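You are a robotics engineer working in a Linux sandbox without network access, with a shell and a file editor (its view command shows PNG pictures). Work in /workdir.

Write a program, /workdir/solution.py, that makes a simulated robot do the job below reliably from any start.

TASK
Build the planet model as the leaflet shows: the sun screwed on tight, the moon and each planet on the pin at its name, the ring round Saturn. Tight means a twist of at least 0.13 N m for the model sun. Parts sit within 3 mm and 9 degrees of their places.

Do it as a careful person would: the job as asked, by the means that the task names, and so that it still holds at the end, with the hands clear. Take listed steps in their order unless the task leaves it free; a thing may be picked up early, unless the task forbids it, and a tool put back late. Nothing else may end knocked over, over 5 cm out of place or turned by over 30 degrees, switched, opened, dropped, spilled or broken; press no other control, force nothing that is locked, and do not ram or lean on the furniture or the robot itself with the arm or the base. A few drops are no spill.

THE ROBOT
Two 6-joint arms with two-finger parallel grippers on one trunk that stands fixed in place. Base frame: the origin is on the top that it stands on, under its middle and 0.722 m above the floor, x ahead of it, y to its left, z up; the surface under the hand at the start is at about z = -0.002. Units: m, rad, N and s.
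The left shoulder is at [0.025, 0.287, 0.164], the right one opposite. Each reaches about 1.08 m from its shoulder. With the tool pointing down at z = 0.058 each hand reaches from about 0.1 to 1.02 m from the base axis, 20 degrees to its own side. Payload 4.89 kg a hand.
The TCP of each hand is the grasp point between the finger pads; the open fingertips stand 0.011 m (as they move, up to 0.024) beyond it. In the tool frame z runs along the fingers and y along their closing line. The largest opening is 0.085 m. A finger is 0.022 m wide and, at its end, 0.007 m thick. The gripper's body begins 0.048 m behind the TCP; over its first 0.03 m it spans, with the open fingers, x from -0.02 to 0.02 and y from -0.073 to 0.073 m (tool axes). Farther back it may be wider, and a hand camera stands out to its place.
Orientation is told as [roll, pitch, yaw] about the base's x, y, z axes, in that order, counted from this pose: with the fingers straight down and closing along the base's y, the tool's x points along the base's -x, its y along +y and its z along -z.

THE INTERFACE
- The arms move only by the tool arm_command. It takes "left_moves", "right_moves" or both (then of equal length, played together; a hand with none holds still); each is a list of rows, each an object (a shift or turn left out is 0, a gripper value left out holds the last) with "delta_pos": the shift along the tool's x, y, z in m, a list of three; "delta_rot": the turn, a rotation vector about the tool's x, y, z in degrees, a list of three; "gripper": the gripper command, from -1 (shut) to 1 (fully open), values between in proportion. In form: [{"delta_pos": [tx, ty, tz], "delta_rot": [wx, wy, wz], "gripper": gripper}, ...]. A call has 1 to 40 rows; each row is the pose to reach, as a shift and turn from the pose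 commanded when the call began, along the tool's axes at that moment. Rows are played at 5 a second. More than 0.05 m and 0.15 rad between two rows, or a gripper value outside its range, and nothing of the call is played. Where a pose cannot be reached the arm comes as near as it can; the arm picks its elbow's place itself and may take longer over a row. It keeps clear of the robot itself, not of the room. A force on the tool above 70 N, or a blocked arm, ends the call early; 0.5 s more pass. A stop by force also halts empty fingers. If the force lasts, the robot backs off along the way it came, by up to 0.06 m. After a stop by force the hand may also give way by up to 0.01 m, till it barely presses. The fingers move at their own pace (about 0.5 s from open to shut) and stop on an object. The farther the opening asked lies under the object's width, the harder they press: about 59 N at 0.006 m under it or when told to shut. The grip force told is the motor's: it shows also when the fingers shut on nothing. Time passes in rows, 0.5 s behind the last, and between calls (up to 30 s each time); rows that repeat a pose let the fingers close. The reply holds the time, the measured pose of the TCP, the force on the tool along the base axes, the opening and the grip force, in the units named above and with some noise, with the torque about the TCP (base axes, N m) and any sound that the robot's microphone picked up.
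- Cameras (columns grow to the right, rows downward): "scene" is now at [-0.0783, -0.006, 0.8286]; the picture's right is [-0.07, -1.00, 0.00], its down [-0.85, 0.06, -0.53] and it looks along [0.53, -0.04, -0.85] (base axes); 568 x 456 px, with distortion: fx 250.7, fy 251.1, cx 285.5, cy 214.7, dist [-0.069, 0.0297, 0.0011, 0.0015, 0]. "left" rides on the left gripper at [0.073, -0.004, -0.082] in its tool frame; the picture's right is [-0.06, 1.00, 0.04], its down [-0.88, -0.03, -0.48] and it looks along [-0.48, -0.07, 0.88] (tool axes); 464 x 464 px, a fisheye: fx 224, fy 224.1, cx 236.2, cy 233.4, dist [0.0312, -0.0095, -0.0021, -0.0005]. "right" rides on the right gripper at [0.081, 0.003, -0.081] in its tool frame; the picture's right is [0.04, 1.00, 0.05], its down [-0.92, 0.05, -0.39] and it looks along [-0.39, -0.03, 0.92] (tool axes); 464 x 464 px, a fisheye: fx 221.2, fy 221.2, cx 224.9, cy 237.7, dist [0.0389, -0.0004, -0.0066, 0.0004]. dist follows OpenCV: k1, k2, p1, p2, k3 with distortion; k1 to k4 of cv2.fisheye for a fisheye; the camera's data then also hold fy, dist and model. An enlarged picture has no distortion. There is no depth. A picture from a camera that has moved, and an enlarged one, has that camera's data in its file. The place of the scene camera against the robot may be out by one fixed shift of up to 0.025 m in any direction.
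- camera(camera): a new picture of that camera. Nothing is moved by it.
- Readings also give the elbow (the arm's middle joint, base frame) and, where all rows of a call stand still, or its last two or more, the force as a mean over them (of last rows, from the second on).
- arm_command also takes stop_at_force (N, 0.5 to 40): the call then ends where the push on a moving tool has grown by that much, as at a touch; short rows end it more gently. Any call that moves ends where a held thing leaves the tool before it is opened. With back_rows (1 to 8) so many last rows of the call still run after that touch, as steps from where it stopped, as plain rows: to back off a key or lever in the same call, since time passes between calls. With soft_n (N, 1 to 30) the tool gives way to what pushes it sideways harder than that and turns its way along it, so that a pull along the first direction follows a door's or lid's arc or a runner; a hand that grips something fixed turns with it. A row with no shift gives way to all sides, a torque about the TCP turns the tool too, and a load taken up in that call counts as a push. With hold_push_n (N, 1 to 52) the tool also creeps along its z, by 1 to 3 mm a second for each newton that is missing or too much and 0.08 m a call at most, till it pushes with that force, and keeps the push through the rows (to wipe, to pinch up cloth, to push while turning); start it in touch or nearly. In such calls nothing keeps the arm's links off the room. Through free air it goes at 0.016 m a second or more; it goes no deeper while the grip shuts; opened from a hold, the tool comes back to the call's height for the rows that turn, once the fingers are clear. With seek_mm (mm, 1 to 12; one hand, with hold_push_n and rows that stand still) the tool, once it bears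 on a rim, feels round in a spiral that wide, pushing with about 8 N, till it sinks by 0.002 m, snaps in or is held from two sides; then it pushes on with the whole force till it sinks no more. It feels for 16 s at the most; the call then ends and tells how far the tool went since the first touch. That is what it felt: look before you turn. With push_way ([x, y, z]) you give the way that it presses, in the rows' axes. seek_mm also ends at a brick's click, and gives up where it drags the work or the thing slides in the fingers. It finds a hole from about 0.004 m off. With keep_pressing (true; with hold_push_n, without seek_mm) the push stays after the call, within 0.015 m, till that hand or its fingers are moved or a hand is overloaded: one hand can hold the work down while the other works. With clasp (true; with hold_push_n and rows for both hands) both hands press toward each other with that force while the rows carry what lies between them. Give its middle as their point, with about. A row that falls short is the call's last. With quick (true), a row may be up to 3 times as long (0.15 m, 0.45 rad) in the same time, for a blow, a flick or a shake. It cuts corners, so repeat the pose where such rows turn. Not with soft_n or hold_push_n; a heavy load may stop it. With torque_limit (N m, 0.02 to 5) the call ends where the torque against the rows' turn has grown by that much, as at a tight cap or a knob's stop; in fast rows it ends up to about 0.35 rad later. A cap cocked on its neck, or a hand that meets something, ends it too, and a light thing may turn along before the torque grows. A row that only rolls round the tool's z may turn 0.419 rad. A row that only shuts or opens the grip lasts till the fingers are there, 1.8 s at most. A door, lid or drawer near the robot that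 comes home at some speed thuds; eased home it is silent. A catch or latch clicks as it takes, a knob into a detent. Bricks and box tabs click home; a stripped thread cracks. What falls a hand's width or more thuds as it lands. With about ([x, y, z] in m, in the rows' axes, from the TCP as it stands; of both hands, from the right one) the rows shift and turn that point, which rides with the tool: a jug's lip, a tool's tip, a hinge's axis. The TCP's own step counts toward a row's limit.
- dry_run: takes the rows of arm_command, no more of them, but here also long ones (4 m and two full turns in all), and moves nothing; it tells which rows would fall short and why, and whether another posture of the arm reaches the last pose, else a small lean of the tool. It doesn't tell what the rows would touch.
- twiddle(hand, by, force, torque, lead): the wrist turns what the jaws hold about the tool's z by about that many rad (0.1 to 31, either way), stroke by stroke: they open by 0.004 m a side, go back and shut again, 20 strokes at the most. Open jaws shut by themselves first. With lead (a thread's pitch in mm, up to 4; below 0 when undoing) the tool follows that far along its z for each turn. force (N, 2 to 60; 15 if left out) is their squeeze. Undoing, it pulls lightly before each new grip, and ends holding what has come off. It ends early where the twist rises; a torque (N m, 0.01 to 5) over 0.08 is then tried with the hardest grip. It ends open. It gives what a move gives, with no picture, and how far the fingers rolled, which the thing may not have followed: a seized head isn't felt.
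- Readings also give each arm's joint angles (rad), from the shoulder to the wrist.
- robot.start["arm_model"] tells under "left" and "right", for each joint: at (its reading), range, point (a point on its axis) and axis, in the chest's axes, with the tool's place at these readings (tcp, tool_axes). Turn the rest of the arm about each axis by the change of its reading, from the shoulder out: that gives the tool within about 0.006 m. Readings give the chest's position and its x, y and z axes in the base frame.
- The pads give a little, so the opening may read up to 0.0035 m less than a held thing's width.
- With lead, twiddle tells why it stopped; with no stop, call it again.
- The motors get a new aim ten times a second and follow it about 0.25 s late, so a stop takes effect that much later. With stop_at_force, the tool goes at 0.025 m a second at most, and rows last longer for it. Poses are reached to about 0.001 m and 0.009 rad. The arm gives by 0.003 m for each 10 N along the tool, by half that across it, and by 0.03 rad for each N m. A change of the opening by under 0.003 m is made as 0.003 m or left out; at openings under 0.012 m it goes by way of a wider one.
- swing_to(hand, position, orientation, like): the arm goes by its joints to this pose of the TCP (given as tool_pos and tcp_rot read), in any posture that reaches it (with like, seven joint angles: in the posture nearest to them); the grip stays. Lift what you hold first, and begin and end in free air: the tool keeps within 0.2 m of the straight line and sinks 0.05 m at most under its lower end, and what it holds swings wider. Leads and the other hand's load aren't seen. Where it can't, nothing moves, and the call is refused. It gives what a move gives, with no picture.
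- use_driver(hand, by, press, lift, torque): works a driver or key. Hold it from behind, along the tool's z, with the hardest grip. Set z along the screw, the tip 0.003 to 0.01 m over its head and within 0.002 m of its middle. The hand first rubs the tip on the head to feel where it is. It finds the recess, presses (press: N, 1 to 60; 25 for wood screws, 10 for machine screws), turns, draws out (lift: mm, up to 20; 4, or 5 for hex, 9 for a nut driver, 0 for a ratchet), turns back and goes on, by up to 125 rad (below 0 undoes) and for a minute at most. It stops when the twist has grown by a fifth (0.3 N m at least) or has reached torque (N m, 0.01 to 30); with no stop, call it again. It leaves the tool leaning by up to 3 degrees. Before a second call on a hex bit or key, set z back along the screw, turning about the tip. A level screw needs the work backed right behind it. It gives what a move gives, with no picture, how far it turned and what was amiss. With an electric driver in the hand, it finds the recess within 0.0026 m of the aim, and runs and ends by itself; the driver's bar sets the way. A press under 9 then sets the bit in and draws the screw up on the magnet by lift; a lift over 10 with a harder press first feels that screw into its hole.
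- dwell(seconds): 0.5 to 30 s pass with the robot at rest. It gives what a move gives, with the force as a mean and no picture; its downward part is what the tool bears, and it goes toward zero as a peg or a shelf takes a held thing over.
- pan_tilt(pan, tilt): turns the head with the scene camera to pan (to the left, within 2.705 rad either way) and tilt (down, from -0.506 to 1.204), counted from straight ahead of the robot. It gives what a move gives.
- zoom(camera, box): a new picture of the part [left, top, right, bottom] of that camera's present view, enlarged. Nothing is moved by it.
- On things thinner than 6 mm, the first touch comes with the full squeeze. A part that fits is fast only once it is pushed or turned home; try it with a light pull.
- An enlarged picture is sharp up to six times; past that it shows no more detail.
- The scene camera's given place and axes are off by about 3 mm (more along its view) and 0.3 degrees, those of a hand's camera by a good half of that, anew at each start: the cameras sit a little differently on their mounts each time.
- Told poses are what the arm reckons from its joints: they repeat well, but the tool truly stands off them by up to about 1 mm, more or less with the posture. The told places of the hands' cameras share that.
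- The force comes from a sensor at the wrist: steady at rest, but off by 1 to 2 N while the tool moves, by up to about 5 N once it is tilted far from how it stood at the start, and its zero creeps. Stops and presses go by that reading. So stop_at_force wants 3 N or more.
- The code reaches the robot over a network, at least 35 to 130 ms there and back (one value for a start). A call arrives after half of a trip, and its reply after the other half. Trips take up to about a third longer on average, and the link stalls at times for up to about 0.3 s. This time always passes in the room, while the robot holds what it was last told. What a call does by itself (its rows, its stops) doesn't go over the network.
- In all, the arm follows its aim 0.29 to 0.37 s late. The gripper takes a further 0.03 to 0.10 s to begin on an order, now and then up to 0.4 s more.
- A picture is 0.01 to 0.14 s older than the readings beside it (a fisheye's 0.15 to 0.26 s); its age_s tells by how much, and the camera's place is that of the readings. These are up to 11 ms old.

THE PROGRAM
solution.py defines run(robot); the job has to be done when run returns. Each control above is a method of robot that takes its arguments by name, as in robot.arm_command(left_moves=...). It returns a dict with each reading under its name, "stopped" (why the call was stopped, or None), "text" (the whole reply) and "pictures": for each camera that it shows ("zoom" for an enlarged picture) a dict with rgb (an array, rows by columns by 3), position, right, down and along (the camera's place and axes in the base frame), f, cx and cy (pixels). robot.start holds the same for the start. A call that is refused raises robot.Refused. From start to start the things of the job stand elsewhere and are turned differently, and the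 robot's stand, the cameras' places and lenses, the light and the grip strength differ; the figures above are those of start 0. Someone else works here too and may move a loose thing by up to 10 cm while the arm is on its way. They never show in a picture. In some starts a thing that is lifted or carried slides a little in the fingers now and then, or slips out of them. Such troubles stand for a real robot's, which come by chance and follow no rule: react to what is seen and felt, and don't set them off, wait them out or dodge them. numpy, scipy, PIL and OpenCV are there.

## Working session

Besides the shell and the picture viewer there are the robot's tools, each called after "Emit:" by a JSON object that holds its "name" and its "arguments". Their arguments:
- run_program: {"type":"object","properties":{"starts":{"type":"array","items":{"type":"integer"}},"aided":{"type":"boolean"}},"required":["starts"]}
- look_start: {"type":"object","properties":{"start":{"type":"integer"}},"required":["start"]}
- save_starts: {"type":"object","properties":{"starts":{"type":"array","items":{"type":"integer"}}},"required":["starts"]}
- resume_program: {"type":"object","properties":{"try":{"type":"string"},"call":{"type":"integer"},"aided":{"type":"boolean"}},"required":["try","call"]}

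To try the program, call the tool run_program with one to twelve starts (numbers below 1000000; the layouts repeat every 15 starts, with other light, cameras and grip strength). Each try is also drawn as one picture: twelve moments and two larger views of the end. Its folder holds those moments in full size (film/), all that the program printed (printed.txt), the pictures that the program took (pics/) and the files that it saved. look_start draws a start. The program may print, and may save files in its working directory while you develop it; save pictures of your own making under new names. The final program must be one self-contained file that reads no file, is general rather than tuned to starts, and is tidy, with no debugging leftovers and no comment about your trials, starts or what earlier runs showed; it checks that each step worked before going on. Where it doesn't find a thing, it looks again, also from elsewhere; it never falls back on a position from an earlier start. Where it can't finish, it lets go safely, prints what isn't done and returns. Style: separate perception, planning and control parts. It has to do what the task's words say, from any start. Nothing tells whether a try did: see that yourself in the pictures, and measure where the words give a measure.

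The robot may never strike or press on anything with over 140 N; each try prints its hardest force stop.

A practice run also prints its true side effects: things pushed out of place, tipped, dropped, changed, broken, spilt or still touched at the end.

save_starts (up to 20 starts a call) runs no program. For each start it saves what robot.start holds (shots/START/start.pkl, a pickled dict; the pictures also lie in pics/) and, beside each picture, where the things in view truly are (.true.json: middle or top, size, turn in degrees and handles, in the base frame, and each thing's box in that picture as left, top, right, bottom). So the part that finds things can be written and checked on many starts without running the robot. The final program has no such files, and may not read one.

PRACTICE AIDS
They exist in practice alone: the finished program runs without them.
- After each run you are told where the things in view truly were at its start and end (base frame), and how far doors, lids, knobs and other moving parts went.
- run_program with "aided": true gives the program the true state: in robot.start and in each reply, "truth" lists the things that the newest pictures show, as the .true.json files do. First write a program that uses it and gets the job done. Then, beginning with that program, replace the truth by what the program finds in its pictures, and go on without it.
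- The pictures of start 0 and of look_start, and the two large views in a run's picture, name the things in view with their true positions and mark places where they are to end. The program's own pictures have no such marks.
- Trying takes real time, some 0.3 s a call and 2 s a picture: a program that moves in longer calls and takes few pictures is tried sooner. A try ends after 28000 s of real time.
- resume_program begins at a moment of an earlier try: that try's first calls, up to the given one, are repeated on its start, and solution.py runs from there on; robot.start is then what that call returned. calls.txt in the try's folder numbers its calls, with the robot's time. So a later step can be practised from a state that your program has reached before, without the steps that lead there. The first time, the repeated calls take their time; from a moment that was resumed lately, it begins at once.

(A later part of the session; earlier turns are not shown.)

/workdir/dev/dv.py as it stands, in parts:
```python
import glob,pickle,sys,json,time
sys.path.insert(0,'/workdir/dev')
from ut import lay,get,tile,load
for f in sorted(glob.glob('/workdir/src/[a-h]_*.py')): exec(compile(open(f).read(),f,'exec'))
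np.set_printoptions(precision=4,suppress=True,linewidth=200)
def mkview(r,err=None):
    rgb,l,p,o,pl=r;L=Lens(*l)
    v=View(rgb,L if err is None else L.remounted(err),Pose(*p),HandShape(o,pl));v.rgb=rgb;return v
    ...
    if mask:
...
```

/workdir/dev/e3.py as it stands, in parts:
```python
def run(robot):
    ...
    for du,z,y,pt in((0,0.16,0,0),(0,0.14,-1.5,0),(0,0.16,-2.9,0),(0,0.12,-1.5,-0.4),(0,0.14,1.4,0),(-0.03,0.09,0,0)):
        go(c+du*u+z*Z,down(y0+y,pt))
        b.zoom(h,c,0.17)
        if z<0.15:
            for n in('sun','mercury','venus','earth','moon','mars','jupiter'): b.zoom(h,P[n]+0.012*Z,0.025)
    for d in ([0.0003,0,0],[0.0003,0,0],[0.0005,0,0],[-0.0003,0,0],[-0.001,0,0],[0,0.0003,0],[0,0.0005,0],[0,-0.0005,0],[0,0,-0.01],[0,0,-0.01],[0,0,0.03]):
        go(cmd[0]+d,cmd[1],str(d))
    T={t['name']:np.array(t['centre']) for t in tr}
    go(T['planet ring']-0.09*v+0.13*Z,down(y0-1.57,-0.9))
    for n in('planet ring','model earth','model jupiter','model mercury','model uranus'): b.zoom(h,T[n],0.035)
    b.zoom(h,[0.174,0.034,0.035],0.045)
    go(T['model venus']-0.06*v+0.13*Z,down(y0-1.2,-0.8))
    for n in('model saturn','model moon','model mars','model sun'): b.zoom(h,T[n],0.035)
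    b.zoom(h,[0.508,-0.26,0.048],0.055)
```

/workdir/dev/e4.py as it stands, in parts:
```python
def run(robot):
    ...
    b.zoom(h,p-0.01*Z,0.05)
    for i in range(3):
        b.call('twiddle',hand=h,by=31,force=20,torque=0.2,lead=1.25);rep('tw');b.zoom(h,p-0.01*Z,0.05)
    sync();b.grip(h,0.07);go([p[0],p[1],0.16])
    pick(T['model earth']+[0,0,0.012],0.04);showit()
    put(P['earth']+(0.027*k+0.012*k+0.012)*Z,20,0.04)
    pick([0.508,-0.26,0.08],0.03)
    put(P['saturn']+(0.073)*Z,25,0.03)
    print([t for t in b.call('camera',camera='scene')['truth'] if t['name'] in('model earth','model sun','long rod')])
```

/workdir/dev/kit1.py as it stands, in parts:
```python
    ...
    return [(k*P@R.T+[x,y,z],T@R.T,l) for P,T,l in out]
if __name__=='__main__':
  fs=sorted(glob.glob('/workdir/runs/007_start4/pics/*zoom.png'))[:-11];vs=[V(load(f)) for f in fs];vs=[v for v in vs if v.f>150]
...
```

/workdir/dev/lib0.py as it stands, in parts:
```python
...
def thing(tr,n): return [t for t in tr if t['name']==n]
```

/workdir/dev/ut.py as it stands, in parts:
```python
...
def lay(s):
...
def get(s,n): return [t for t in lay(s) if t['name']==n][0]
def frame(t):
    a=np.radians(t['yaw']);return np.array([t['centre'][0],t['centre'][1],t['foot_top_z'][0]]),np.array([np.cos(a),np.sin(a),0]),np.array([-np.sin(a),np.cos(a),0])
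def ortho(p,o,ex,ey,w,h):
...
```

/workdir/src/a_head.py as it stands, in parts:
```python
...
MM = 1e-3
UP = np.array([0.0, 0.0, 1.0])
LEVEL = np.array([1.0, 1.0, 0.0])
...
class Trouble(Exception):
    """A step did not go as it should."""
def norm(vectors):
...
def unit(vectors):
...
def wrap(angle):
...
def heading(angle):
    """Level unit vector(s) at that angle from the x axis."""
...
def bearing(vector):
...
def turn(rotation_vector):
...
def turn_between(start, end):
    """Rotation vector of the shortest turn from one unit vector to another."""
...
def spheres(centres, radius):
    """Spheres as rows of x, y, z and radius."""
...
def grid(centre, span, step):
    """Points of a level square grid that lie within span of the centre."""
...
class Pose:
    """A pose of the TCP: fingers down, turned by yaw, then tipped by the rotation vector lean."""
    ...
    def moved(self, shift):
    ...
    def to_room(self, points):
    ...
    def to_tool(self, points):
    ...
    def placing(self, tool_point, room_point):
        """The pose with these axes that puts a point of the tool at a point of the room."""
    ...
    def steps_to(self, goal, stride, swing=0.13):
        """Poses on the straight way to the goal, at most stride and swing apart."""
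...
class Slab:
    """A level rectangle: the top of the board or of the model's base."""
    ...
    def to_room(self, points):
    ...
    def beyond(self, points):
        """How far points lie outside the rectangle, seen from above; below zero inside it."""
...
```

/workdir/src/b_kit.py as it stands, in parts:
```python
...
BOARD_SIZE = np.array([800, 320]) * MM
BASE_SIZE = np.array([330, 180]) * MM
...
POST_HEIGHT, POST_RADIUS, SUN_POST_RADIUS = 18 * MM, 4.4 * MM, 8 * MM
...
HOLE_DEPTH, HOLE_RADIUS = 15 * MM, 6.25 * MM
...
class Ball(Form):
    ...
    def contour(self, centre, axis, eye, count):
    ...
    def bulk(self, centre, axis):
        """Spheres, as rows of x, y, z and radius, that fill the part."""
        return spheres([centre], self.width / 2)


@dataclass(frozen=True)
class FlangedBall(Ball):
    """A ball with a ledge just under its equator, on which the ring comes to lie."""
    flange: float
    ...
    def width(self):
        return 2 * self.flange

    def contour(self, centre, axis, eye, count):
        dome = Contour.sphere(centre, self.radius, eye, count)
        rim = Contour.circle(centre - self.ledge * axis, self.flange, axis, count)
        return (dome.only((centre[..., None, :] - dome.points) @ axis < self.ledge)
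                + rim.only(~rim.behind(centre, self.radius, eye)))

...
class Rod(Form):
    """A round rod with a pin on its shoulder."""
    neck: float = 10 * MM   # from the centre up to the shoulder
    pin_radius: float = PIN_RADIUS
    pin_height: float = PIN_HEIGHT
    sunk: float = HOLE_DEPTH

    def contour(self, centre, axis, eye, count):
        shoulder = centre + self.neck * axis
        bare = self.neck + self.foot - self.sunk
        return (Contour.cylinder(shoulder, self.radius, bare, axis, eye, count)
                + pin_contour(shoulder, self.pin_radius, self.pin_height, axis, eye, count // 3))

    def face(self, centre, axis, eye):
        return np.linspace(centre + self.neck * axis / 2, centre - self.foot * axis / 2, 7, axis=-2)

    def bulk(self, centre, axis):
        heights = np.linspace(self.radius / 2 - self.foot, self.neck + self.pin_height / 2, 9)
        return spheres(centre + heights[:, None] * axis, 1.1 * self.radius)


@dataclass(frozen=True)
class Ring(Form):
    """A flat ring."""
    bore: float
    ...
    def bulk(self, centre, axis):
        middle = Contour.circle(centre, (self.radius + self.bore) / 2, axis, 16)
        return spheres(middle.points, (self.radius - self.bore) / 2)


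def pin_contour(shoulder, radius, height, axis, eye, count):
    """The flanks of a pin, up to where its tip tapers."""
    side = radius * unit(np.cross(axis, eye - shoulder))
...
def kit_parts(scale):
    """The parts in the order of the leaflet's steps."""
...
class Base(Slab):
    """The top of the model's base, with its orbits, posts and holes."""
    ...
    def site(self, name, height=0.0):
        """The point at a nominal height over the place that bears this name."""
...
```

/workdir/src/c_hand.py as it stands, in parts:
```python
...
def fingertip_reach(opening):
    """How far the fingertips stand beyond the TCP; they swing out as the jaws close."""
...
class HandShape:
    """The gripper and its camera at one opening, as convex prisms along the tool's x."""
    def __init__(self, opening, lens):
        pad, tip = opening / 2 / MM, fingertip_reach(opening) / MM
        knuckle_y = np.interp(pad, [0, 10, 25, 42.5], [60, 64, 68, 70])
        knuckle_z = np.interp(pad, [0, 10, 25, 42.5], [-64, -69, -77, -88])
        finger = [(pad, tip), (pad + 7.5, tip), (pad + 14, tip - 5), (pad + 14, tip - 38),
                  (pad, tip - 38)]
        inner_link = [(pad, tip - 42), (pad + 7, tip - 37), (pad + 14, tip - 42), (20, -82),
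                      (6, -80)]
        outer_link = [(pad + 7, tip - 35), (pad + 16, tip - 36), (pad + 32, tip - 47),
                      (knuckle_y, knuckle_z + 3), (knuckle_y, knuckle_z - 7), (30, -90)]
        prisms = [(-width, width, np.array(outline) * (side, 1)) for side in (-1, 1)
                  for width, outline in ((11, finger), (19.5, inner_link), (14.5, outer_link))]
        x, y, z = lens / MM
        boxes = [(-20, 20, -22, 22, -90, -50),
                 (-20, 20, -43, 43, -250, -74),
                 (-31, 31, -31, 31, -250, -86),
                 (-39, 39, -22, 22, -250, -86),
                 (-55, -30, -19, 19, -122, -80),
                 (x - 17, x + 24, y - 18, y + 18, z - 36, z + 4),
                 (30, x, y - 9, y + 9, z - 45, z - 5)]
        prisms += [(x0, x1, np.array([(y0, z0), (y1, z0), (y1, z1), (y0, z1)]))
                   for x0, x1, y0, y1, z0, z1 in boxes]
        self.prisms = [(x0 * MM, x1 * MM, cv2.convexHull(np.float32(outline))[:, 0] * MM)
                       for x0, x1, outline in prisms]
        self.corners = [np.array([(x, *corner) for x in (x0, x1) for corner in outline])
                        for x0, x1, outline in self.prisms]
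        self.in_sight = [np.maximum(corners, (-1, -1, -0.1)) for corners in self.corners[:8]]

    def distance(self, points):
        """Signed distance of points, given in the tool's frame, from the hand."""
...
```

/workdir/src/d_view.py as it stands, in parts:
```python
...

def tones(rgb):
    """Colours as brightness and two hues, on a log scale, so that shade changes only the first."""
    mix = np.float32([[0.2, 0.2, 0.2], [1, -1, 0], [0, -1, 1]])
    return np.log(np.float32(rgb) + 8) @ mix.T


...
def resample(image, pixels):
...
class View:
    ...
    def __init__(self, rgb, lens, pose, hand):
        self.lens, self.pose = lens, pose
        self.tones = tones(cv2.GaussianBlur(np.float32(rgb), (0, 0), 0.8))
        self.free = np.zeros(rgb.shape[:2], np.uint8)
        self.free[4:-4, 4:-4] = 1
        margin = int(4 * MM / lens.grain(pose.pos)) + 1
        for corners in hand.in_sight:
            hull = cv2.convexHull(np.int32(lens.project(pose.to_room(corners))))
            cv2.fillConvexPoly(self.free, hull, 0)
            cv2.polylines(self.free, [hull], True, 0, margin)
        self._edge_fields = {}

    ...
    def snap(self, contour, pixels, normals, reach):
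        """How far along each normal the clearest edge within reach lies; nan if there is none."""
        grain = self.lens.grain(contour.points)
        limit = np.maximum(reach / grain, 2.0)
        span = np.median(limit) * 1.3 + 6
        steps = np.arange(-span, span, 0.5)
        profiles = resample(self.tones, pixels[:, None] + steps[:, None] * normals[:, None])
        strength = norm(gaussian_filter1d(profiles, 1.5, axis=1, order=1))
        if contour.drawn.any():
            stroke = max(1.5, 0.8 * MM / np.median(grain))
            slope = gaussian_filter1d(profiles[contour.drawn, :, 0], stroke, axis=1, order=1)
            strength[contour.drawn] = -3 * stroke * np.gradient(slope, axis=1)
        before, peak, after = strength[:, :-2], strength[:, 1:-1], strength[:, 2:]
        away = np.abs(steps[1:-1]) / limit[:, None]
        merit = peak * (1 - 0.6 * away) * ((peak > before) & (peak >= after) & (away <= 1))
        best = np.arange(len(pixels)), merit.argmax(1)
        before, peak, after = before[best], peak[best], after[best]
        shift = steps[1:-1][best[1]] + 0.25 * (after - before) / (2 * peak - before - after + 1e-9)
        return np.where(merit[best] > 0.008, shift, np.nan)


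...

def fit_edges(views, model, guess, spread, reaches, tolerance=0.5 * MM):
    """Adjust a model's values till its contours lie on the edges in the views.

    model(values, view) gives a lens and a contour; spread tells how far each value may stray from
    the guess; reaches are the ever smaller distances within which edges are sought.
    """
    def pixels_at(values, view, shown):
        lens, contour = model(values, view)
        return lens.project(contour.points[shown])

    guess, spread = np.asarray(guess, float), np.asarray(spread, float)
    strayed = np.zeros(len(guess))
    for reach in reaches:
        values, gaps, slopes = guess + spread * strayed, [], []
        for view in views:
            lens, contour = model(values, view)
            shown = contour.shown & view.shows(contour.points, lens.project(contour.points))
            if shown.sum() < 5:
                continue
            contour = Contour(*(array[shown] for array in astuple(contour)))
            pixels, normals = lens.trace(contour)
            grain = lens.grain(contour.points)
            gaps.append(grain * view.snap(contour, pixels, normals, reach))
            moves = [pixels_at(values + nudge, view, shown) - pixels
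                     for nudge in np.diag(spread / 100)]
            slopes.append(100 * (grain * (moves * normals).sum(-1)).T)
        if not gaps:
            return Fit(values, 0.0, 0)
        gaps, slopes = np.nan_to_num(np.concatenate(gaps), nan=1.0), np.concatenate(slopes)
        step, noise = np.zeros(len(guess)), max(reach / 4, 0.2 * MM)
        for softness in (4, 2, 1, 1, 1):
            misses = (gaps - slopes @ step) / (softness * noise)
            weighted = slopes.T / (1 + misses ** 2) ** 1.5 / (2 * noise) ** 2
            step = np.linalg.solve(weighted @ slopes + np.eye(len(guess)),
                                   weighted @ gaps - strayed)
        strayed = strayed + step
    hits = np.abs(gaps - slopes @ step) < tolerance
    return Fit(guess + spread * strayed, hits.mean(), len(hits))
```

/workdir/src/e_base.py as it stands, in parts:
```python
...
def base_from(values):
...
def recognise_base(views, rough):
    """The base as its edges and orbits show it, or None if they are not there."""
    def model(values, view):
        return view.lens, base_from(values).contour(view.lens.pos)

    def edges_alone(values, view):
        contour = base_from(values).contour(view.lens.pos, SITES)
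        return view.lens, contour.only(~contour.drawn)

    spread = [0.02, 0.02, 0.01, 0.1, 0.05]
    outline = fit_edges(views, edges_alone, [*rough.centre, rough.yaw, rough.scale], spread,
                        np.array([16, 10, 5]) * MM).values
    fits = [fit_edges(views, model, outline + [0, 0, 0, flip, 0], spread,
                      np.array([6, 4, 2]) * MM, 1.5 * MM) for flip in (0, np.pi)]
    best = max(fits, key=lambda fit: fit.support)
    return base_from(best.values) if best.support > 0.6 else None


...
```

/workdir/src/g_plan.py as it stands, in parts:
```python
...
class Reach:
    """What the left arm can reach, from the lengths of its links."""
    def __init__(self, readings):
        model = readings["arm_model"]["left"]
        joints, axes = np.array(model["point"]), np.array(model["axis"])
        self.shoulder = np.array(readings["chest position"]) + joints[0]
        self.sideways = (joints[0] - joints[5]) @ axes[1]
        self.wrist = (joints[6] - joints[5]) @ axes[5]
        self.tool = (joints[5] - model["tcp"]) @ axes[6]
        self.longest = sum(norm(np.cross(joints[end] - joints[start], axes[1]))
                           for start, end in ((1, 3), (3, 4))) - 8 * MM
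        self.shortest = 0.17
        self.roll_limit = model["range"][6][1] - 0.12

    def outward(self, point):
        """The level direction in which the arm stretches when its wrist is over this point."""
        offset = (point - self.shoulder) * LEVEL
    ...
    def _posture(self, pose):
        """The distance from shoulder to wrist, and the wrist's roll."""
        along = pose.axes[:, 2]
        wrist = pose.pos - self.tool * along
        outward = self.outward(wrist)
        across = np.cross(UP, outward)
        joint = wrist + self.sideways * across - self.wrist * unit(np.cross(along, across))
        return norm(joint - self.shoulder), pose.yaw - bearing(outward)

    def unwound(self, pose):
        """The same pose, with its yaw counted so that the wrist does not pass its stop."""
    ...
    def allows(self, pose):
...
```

View /workdir/pics/a.png

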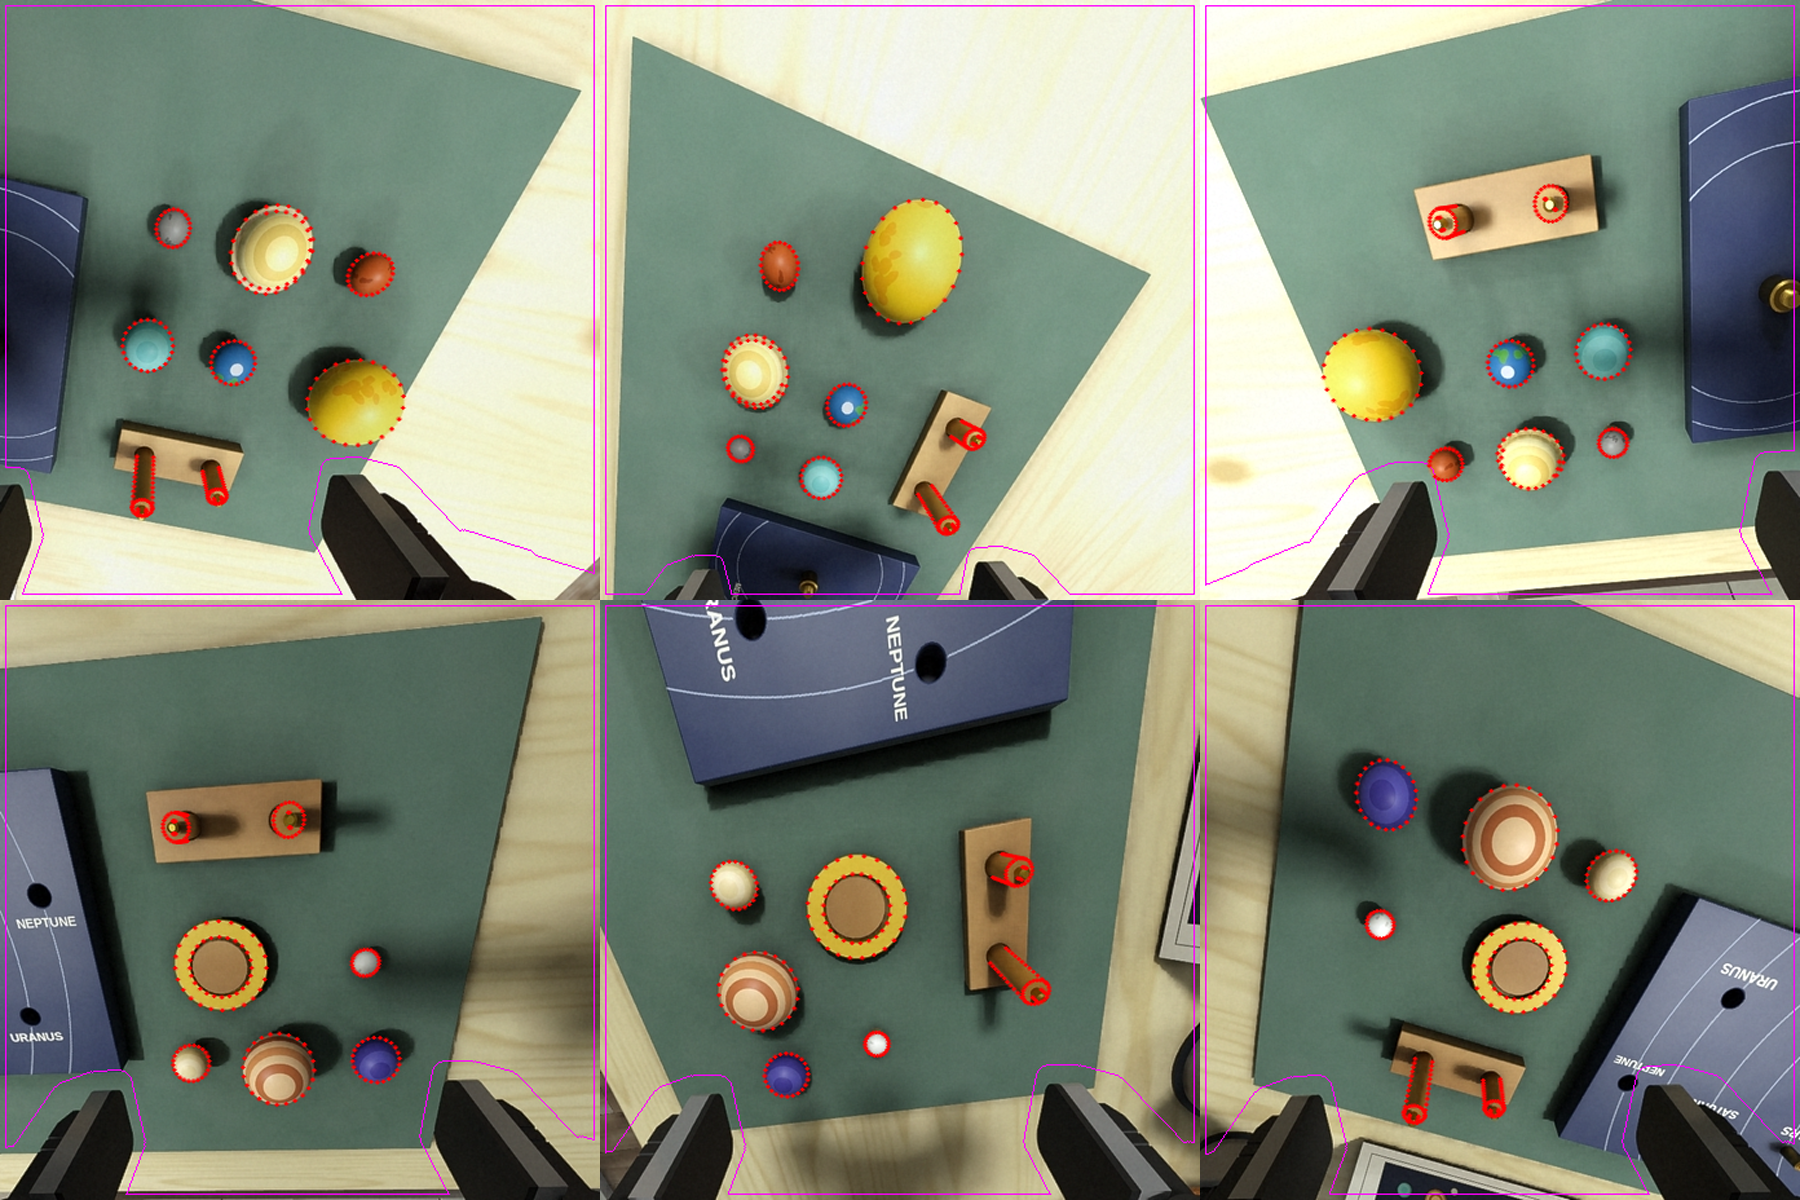

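```bash
cd /workdir && python - <<'EOF'
s=open('src/d_view.py').read()
s=s.replace('''def tones(rgb):
    """Colours as brightness and two hues, on a log scale, so that shade changes only the first."""
    mix = np.float32([[0.2, 0.2, 0.2], [1, -1, 0], [0, -1, 1]])
    return np.log(np.float32(rgb) + 8) @ mix.T
''','''TONE_MIX = np.float32([[0.2, 0.2, 0.2], [1, -1, 0], [0, -1, 1]]).T
DARK_LEVEL = 8


def tones(rgb):
    """Colours as brightness and two hues, on a log scale, so that shade changes only the first."""
    return np.log(np.float32(rgb) + DARK_LEVEL) @ TONE_MIX
''')
s=s.replace('''        self.tones = tones(cv2.GaussianBlur(np.float32(rgb), (0, 0), 0.8))
''','''        self.colours = cv2.GaussianBlur(np.float32(rgb), (0, 0), 0.8)
        self.tones = tones(self.colours)
''')
s=s.replace('''        profiles = resample(self.tones, pixels[:, None] + steps[:, None] * normals[:, None])
''','''        colours = resample(self.colours, pixels[:, None] + steps[:, None] * normals[:, None])
        profiles = colours / (colours.mean(1, keepdims=True) + DARK_LEVEL) @ TONE_MIX
''')
s=s.replace("def fit_edges(views, model, guess, spread, reaches, tolerance=0.5 * MM):","def fit_edges(views, model, guess, spread, reaches):")
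s=s.replace("values, gaps, slopes = guess + spread * strayed, [], []","values, gaps, slopes, grains = guess + spread * strayed, [], [], []")
s=s.replace("            gaps.append(grain","            grains.append(grain)\n            gaps.append(grain")
s=s.replace("< tolerance\n","< 0.3 * MM + 0.8 * np.concatenate(grains)\n")
open('src/d_view.py','w').write(s)
s=open('src/e_base.py').read()
s=s.replace("np.array([6, 4, 2]) * MM, 1.5 * MM)","np.array([6, 4, 2]) * MM)")
s+='''def track_base(view, base, taken):
    """The base after a small shift, as a close view shows it, or None if it is not there."""
    def model(values, view):
        return view.lens, base_from(values).contour(view.lens.pos, taken)

    fit = fit_edges([view], model, [*base.centre, base.yaw, base.scale],
                    [3 * MM, 3 * MM, 0.1 * MM, 0.01, 0], np.array([4, 2, 1, 0.6]) * MM)
    return base_from(fit.values) if fit.support > 0.5 else None


'''
open('src/e_base.py','w').write(s)

s=open('src/b_kit.py').read()
s=s.replace('''        return spheres([centre], self.width / 2)
''','''        return spheres([centre], self.width / 2)

    def rack_bulk(self, spot, along):
        """Spheres that fill what the part waits on at this spot of the board."""
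        return spheres([spot + self.rack * UP], self.rack)
''')
s=s.replace('''1.1 * self.radius)
''','''1.1 * self.radius)

    def rack_bulk(self, spot, along):
        offsets = np.array([-9, 0, 9])[:, None] * MM * along
        return spheres(spot + offsets + 7 * MM * UP, 15 * MM)
''')
s=s.replace('''(self.radius - self.bore) / 2)
''','''(self.radius - self.bore) / 2)

    def rack_bulk(self, spot, along):
        return spheres(grid(spot + self.rack / 2 * UP, self.bore, 9 * MM), self.rack)
''')
open('src/b_kit.py','w').write(s)

s=open('src/g_plan.py').read()
s=s.replace('''        joint = wrist + self.sideways * across - self.wrist * unit(np.cross(along, across))
        return norm(joint - self.shoulder), pose.yaw - bearing(outward)
''','''        link = unit(np.cross(along, across))
        stretch = norm(wrist + self.sideways * across - self.wrist * link - self.shoulder)
        turned = pose.yaw - bearing(outward)
        return stretch, turned + wrap(bearing(-link @ pose.axes) - turned)
''')
s+='''    def nearest(self, pose):
        """The pose, drawn in or pushed out as far as is needed to reach it."""
        for _ in range(4):
            stretch = self._posture(pose)[0]
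            if self.shortest <= stretch <= self.longest:
                break
            missing = np.clip(stretch, self.shortest, self.longest) - stretch
            pose = pose.moved(1.1 * missing * self.outward(pose.pos))
        return pose


@dataclass
class Scene:
    """Where the things of the job are."""
    base: Base
    board: Slab
    parts: list
    racks: dict = field(default_factory=dict)

    def carrier(self, part):
        """The part on which this one is mounted, or None if that is the base."""
        earlier = self.parts[:self.parts.index(part)]
        return next((other for other in reversed(earlier) if other.site == part.site), None)

    def seat(self, part):
        """Where the part's centre belongs."""
        carrier = self.carrier(part)
        if carrier is None:
            height = POST_HEIGHT if part.site in POST_SITES else -HOLE_DEPTH
            return self.base.site(part.site, height) + part.form.foot * UP
        return carrier.centre + (carrier.form.shelf + part.form.foot) * carrier.axis

    def obstacles(self, but=()):
        """Spheres that fill the parts, their racks and the posts; but lists parts to leave out."""
        posts = [spheres([self.base.site(name, height) for height in (7 * MM, 14 * MM, 22 * MM)],
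                         SUN_POST_RADIUS if name == "sun" else 5 * MM)
                 for name in POST_SITES if name not in [part.site for part in but]]
        racks = [bulk for part, bulk in self.racks.items() if part not in but]
        return np.vstack(posts + racks + [
            part.form.bulk(part.centre, part.axis) for part in self.parts
            if part.centre is not None and part not in but])

    def floor(self, points):
        """The height below which the hand must not go; it rises off the board, as the leaflet."""
        top = np.where(self.base.beyond(points) < 6 * MM, self.base.centre[2], self.board.centre[2])
        return top + np.clip(1.9 * self.board.beyond(points), 0, 0.27)

    def free_spot(self, near):
        """A place on the board with room all round."""
        spots, obstacles = grid(self.board.centre, 0.4, 5 * MM), self.obstacles()
        gaps = norm((spots[:, None] - obstacles[:, :3]) * LEVEL) - obstacles[:, 3]
        room = np.min([gaps.min(1), self.base.beyond(spots), -self.board.beyond(spots)], 0)
        return spots[np.argmax(np.minimum(room, 45 * MM) - 0.05 * norm(spots - near))]


def tilted(pos, yaw, tilt):
    """A pose with its closing line level, tipped so that a positive tilt lifts the camera."""
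    return Pose(pos, yaw, tilt * np.cross(UP, heading(yaw)))


@dataclass(frozen=True)
class Hold:
    """A part's centre and axis in the frame of the tool that holds it."""
    centre: np.ndarray
    axis: np.ndarray

    @classmethod
    def of(cls, pose, thing):
        return cls(pose.to_tool(thing.centre), thing.axis @ pose.axes)

    def upright_at(self, pose, centre):
        """The pose nearest to this one that holds the part upright with its centre there."""
        axes = turn(turn_between(pose.axes @ self.axis, UP)) @ pose.axes
        return Pose.of(pose.pos, axes, pose.yaw).placing(self.centre, centre)


class Planner:
    """Chooses poses and ways that the arm reaches and that keep the hand clear of everything."""
    JAW_GAP = 11 * MM       # by which the open jaws are wider than the part
    AMPLE = 7 * MM          # more clearance than this is no better
    YAWS = np.radians(np.arange(0, 360, 7.5))

    def __init__(self, reach, scene, lens):
        self.reach, self.scene, self.lens = reach, scene, lens

    def _hands(self, part):
        return [HandShape(part.form.width + gap, self.lens) for gap in (0, self.JAW_GAP)]

    def _clearance(self, pose, hands, load, obstacles, others):
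        """The least room that the hand and its load have while they rise from this pose."""
        if not all(self.reach.allows(pose.moved(rise * UP)) for rise in (0, 18 * MM)):
            return -np.inf
        corners = pose.to_room(np.vstack([prism for hand in hands for prism in hand.corners]))
        room = (corners[:, 2] - self.scene.floor(corners)).min() + 1.5 * MM
        if room < 0:
            return room
        way = [self.reach.nearest(pose.moved(rise * MM * UP)) for rise in range(0, 100, 12)]
        near = obstacles[norm((obstacles[:, :3] - pose.pos) * LEVEL) < 0.15]
        local = np.array([step.to_tool(near[:, :3]) for step in way])
        for hand in hands:
            room = (hand.distance(local) - near[:, 3]).min(initial=room)
        carried = np.array([step.to_room(load[:, :3]) for step in way[2:]])
        gaps = norm(carried[:, :, None] - others[:, :3]) - load[:, 3:] - others[:, 3]
        return min(room, gaps.min())

    def grasp(self, part):
        """The pose in which to close the fingers on the part."""
        hands, others = self._hands(part), self.scene.obstacles(but=[part])
        options = []
        for degrees in (0, 8, 16, 23, 30, 36, 42, 48, 55):
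            for tilt, yaw in product(np.radians(list({degrees, -degrees})), self.YAWS):
                pose = tilted(part.centre, yaw, tilt)
                spare = part.centre[2] - self.scene.floor(part.centre) - 5 * MM
                depth = np.clip((spare - 11 * MM * np.sin(abs(tilt))) / np.cos(tilt), 4 * MM, 10 * MM)
                point = (fingertip_reach(part.form.width) - depth) * UP
                pose = pose.placing(point, part.centre)
                load = part.form.bulk(point, part.axis @ pose.axes)
                room = self._clearance(pose, hands, load, others, others)
                merit = min(room, self.AMPLE) + 0.05 * room - 6 * MM * abs(tilt) - MM * (tilt < 0)
                options.append((merit, room, pose))
            _, room, pose = max(options, key=lambda option: option[0])
            if room > 5 * MM:
                break
        if room < 1.5 * MM:
            raise Trouble(f"the hand cannot get at {part.name}")
        return self.reach.unwound(pose)

    def setting(self, part, hold, start, centre):
        """The pose in which the held part stands upright with its centre there."""
        hands, load = self._hands(part), part.form.bulk(hold.centre, hold.axis)
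        obstacles = self.scene.obstacles(but=[part])
        others = self.scene.obstacles([other for other in self.scene.parts
                                       if other.site == part.site])
        options = []
        for yaw in self.YAWS:
            turned = Pose.of(centre, turn(yaw * UP) @ start.axes)
            pose = self.reach.unwound(hold.upright_at(turned, centre))
            room = self._clearance(pose, hands, load, obstacles, others)
            merit = min(room, self.AMPLE) + 0.05 * room - 0.5 * MM * abs(pose.yaw - start.yaw)
            options.append((merit, room, pose))
        _, room, pose = max(options, key=lambda option: option[0])
        if room < 1.5 * MM:
            raise Trouble(f"the hand has no room to set {part.name} down")
        return pose

    def way(self, start, goal, hanging):
        """Poses up from the start, over everything and down to the goal.

        hanging tells how far the fingers or their load reach below the TCP.
        """
        obstacles = self.scene.obstacles()
        height = max((obstacles[:, 2] + obstacles[:, 3]).max() + hanging + 20 * MM,
                     min(start.pos[2], goal.pos[2]))
        over = [pose.moved(max(0.0, height - pose.pos[2]) * UP) for pose in (start, goal)]
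        poses = (start.steps_to(over[0], 0.025) + over[0].steps_to(over[1], 0.035)
                 + over[1].steps_to(goal, 0.025))
        return [self.reach.nearest(pose) for pose in poses]


'''
s=s.replace("self.roll_limit\n\n\n    def nearest","self.roll_limit\n\n    def nearest")
open('src/g_plan.py','w').write(s)

s=open('src/b_kit.py').read()
s=s.replace('''        return 2 * self.flange
''','''        return 2 * self.flange

    @property
    def shelf(self):
        """From the centre up to where the next part lies."""
        return -self.ledge
''')
s=s.replace('''    sunk: float = HOLE_DEPTH
''','''    sunk: float = HOLE_DEPTH

    @property
    def shelf(self):
        return self.neck
''')
open('src/b_kit.py','w').write(s)
s=open('src/c_hand.py').read()
s=s.replace("                 (-55, -30,","                 (-55, 55, -55, 55, -300, -190),\n                 (-55, -30,")
open('src/c_hand.py','w').write(s)
EOF
cat > dev/pl.py <<'EOF'
exec(open('/workdir/dev/dv.py').read())
st=pickle.load(open('/workdir/shots/0/start.pkl','rb'));reach=Reach(st)
def scene_of(s,shift=np.zeros(3)):
    t=get(s,'planet model base');k=t['size'][0]/0.33
    b=Base(np.array([*t['centre'][:2],t['foot_top_z'][0]+0.02*k])+shift,np.radians(t['yaw']),k*BASE_SIZE)
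    sc=Scene(b,Slab(b.to_room([0,-0.025*k,-0.02*k]),b.yaw,k*BOARD_SIZE),kit_parts(k));L=lay(s)
    for p in sc.parts:
        n='planet ring' if 'ring' in p.name else ('long rod' if p.form.foot>0.05 else 'short rod') if 'rod' in p.name else 'model '+p.name.lower()
        t=[t for t in L if t['name']==n][0];L.remove(t);spot=np.array([*t['centre'][:2],sc.board.centre[2]])+shift
        p.centre=spot+(p.form.rack+p.form.foot)*UP;sc.racks[p]=p.form.rack_bulk(spot,heading(b.yaw))
    return sc
if __name__=='__main__':
  for s in map(int,sys.argv[1:]):
    sc=scene_of(s);pl=Planner(reach,sc,np.array([0.08,0,-0.082]));out=[];t0=time.time()
    for p in sc.parts:
        try:
            g=pl.grasp(p);h=Hold.of(g,p);o=sc.obstacles([p]);r=pl._clearance(g,pl._hands(p),p.form.bulk(h.centre,h.axis),o,o)
            q=pl.setting(p,h,g,sc.seat(p));r2=pl._clearance(q,pl._hands(p),p.form.bulk(h.centre,h.axis),o,sc.obstacles([x for x in sc.parts if x.site==p.site]))
            out.append(f"{p.name.replace('the rod of ','r').replace('the ','')[:3]} {np.degrees(g.lean@np.cross(UP,heading(g.yaw))):.0f}:{r*1000:.0f}/{r2*1000:.0f}")
        except Trouble as e: out.append(str(e).upper())
        p.centre=sc.seat(p)
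    print(s,' '.join(out),round(time.time()-t0,1))
EOF
python dev/pl.py 0 1 2 3 4 5 6 7 8 9 10 11 12 13 14
```

```text
0 sun 23:11/28 Mer 0:6/16 Ven 0:8/19 Ear 8:8/18 moo 0:6/17 Mar 16:6/17 rJu 0:23/17 rSa 0:24/39 rUr 8:19/12 rNe 0:20/13 Jup 0:18/17 Sat 8:13/14 Ura 0:11/8 Nep 0:11/8 rin 0:6/6 9.0
1 sun 23:12/29 Mer 0:6/17 Ven 8:8/16 Ear 0:10/9 moo 0:6/17 Mar 23:6/17 rJu 0:24/28 rSa 0:24/41 rUr 0:22/14 rNe 16:22/11 Jup 0:19/17 Sat 8:14/15 Ura 0:12/9 Nep 0:11/8 rin 0:6/7 8.4
2 THE HAND CANNOT GET AT SUN Mer 0:6/17 Ven 16:7/17 Ear 0:10/10 moo 8:6/16 Mar -36:4/17 rJu 16:25/21 rSa 0:25/41 rUr 0:23/14 rNe 23:25/11 Jup 0:19/17 Sat 23:12/15 Ura 8:11/9 Nep 0:11/8 rin 0:6/7 8.2
3 sun 16:12/29 Mer 0:6/17 Ven 0:9/19 Ear 0:10/20 moo 0:7/17 Mar 8:6/17 rJu 0:25/27 rSa 0:25/39 rUr 0:22/14 rNe 0:22/14 Jup 0:18/17 Sat 0:14/15 Ura 0:11/9 Nep 0:11/8 rin 0:6/7 9.8
4 sun 8:13/31 Mer 0:6/17 Ven 0:9/20 Ear 0:10/20 moo 0:6/17 Mar 0:7/17 rJu 0:24/27 rSa 0:24/39 rUr 0:21/14 rNe 0:21/14 Jup 0:18/17 Sat 0:15/15 Ura 8:10/9 Nep 0:11/8 rin 0:6/7 8.8
5 sun 42:3/26 Mer 0:6/17 Ven 0:8/18 Ear 16:6/17 moo 8:6/17 Mar 36:2/17 rJu 16:23/19 rSa 0:23/38 rUr 0:19/13 rNe 23:21/9 Jup 0:17/16 Sat 23:10/13 Ura 8:9/8 Nep 0:10/8 rin 0:6/6 9.2
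6 sun 16:11/28 Mer 0:6/17 Ven 0:8/18 Ear 0:9/19 moo 0:6/17 Mar 8:6/17 rJu 8:22/18 rSa 0:22/38 rUr 0:19/13 rNe 0:19/13 Jup 0:17/16 Sat 0:14/14 Ura 0:11/8 Nep 0:10/8 rin 0:6/6 8.8
7 THE HAND CANNOT GET AT SUN Mer 0:6/17 Ven 16:6/17 Ear 0:9/8 moo 8:6/17 Mar -30:7/17 rJu 23:23/20 rSa 0:23/38 rUr 0:20/13 rNe 8:19/12 Jup 0:18/17 Sat 16:11/14 Ura 0:11/8 Nep 8:9/8 rin 0:7/6 8.5
8 sun 16:12/22 Mer 0:6/17 Ven 0:9/19 Ear 8:8/12 moo 0:6/17 Mar 16:6/17 rJu 0:24/18 rSa 0:24/40 rUr 0:21/14 rNe 8:21/12 Jup 0:19/17 Sat 0:15/15 Ura 0:12/9 Nep 0:11/8 rin 0:6/7 9.1
9 sun 16:12/29 Mer 0:6/17 Ven 8:7/15 Ear 0:10/8 moo 0:6/17 Mar 0:7/18 rJu 0:23/18 rSa 0:23/39 rUr 0:21/13 rNe 0:20/13 Jup 0:18/17 Sat 0:14/15 Ura 0:11/8 Nep 0:11/7 rin 0:7/7 8.9
10 sun 0:15/33 Mer 8:6/17 Ven 0:9/20 Ear 0:10/21 moo 0:6/17 Mar 0:8/17 rJu 0:25/28 rSa 0:25/40 rUr 0:22/14 rNe 0:22/14 Jup 0:19/17 Sat 0:15/15 Ura 8:10/9 Nep 0:11/8 rin 0:6/7 8.5
11 sun 16:11/20 Mer 0:6/17 Ven 16:6/17 Ear 0:9/8 moo 0:6/17 Mar 0:7/17 rJu 0:23/17 rSa 0:23/38 rUr 8:19/11 rNe 0:19/13 Jup 0:17/16 Sat 0:14/14 Ura 0:11/8 Nep 0:10/8 rin 0:6/6 8.7
12 sun 30:11/19 Mer 0:6/17 Ven 23:6/17 Ear 0:10/20 moo 0:6/17 Mar 8:6/17 rJu 0:24/27 rSa 0:24/40 rUr 8:21/12 rNe 16:22/11 Jup 0:18/17 Sat 16:12/15 Ura 0:12/8 Nep 0:11/7 rin 0:6/7 7.9
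13 sun 8:14/32 Mer 0:6/17 Ven 0:9/20 Ear 0:10/20 moo 0:6/17 Mar 8:6/17 rJu 0:25/19 rSa 0:26/41 rUr 0:24/14 rNe 0:23/14 Jup 0:19/18 Sat 0:15/15 Ura 0:12/8 Nep 8:10/8 rin 0:6/7 7.8
14 sun 16:12/22 Mer 0:6/17 Ven 0:9/19 Ear 8:8/19 moo 0:6/17 Mar 16:6/17 rJu 0:24/18 rSa 0:24/40 rUr 0:21/14 rNe 8:20/12 Jup 0:18/17 Sat 8:13/15 Ura 0:12/9 Nep 0:11/8 rin 0:6/7 7.9
```

```bash
cd /workdir/dev && python reach.py | grep -A1 -E "layout (0|1|2|5|7|12)$" | grep -oE "layout [0-9]+|(sun|mars) R[^;]*;" | tr '\n' ' '; cat > /tmp/t.py <<'EOF'
__name__='x'
exec(open('/workdir/dev/pl.py').read())
for s in(2,5,7):
    sc=scene_of(s);pl=Planner(reach,sc,np.array([0.08,0,-0.082]))
    for p in(sc.parts[0],sc.parts[5]):
        if p.name=='Mars':
            for q in sc.parts[:5]:q.centre=sc.seat(q)
        o=sc.obstacles([p]);hs=pl._hands(p);out=reach.outward(p.centre);ac=np.cross(UP,out)
        print(s,p.name,[(q.name[-7:],((q.centre-p.centre)@np.array([out,ac,UP]).T*1000).round().tolist()) for q in sc.parts if 0<norm(q.centre-p.centre)<0.14])
        for depth in(10,6,3):
          res=[]
          for tilt in range(24,66,3):
            for az in(-30,-20,-10,0,10,20):
              for side in range(0,360,12):
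                pose=Pose(p.centre,bearing(out)+np.pi+np.radians(side),np.radians(tilt)*np.cross(heading(bearing(out)+np.radians(az)),UP))
                pt=(fingertip_reach(p.form.width)-depth*MM)*UP;pose=pose.placing(pt,p.centre)
                r=pl._clearance(pose,hs,p.form.bulk(pt,UP),o,o)
                if r>-1:res.append((round(float(r)*1000,1),tilt,az,side))
          print('  ',depth,sorted(res)[::-1][:5])
EOF
python /tmp/t.py
```

```text
layout 0 mars R[-36, -30, -28] L14; sun R[-34, -28, -25] L20; layout 1 mars R[-49, -44, -42] L18; sun R[-46, -40, -38] L22; layout 2 mars R[-50, -44, -45] L34; sun R[-39, -36, -35] L34; layout 5 mars R[-39, -32, -30] L34; sun R[-31, -24, -21] L30; layout 7 mars R[-41, -35, -34] L28; sun R[-37, -32, -30] L38; layout 12 mars R[-13, -5, -1] L10; sun R[-22, -15, -11] L26; 2 sun [('Venus', [-55.0, 60.0, -6.0]), ('Mars', [8.0, 119.0, -8.0]), ('Jupiter', [-101.0, -16.0, 43.0]), ('Neptune', [-51.0, -20.0, 17.0]), ('Saturn', [-51.0, 123.0, -0.0]), ('Uranus', [-109.0, 63.0, -3.0])]
   10 [(0.6, 39, -30, 180), (0.4, 36, -20, 180), (-0.1, 48, 10, 216), (-0.1, 48, 10, 36), (-0.1, 48, -10, 324)]
   6 [(3.5, 36, -30, 180), (1.9, 36, -30, 192), (1.9, 36, -30, 12), (1.4, 39, -30, 180), (0.7, 33, -10, 228)]
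   3 [(4.4, 36, -30, 12), (4.2, 33, 0, 228), (3.5, 36, -30, 180), (3.4, 33, 0, 48), (3.3, 33, -10, 228)]
2 Mars [('Saturn', [-58.0, 11.0, 7.0]), ('Uranus', [-123.0, -42.0, 4.0])]
   10 [(3.2, 33, 0, 180), (2.9, 33, -10, 168), (2.7, 36, -10, 168), (2.0, 39, -10, 168), (1.6, 36, -20, 168)]
   6 [(6.1, 33, -10, 168), (5.2, 33, -20, 168), (4.6, 33, 0, 348), (4.6, 33, 0, 168), (4.2, 36, -10, 168)]
   3 [(6.5, 33, 0, 348), (6.5, 33, 0, 168), (6.2, 33, -10, 168), (5.7, 33, -20, 168), (4.7, 33, -20, 180)]
5 sun [('Earth', [-43.0, 33.0, -5.0]), ('moon', [-87.0, 99.0, -10.0]), ('Mars', [19.0, 87.0, -7.0]), ('Jupiter', [-89.0, -37.0, 41.0]), ('Neptune', [-42.0, -42.0, 16.0]), ('Saturn', [-37.0, 94.0, -0.0]), ('Uranus', [-94.0, 39.0, -3.0])]
   10 [(2.9, 30, 0, 192), (2.6, 30, -10, 192), (2.6, 30, -10, 12), (1.7, 33, 0, 192), (1.7, 33, 0, 12)]
   6 [(5.4, 30, -10, 192), (5.4, 30, -10, 12), (4.3, 33, -30, 180), (4.1, 30, 0, 192), (3.8, 36, -30, 180)]
   3 [(6.5, 30, -30, 180), (6.1, 30, -10, 192), (6.1, 30, -10, 12), (6.0, 33, -30, 180), (5.7, 30, -20, 192)]
5 Mars [('Saturn', [-55.0, 12.0, 7.0]), ('Uranus', [-117.0, -38.0, 4.0])]
   10 [(2.3, 33, 0, 180), (2.0, 33, -10, 168), (1.8, 36, -10, 168), (1.7, 33, -20, 336), (1.7, 33, -20, 156)]
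   6 [(5.2, 33, -10, 168), (4.4, 33, -20, 168), (3.8, 33, 0, 348), (3.8, 33, 0, 168), (3.3, 36, -10, 168)]
   3 [(5.3, 33, -10, 168), (5.2, 33, -20, 168), (5.2, 33, -30, 348), (5.2, 33, -30, 168), (5.1, 33, 0, 348)]
7 sun [('Venus', [-81.0, 52.0, -6.0]), ('Mars', [-21.0, 110.0, -7.0]), ('Jupiter', [-77.0, -23.0, 41.0]), ('Neptune', [-124.0, -20.0, 16.0]), ('Saturn', [-77.0, 114.0, -0.0])]
   10 [(2.7, 39, -20, 180), (1.6, 42, -10, 12), (1.0, 39, -10, 180), (0.7, 42, -20, 180), (0.7, 39, -10, 12)]
   6 [(5.8, 39, -20, 180), (3.1, 39, -10, 12), (2.6, 42, -10, 12), (2.5, 39, -20, 12), (2.2, 42, -20, 180)]
   3 [(7.7, 39, -20, 180), (5.9, 36, -10, 12), (5.6, 39, -10, 12), (5.1, 36, -10, 24), (4.9, 39, -20, 12)]
7 Mars [('Saturn', [-55.0, 10.0, 7.0]), ('Neptune', [-116.0, -41.0, 4.0])]
   10 [(2.7, 30, 0, 180), (2.7, 27, -10, 348), (2.7, 27, -10, 168), (2.4, 33, 0, 180), (2.4, 30, -10, 348)]
   6 [(6.2, 27, 0, 180), (6.2, 27, -10, 348), (6.2, 27, -10, 168), (5.9, 30, -10, 348), (5.9, 30, -10, 168)]
   3 [(8.9, 27, -10, 348), (8.9, 27, -10, 168), (8.1, 27, -20, 348), (8.1, 27, -20, 168), (7.6, 27, 0, 348)]
```

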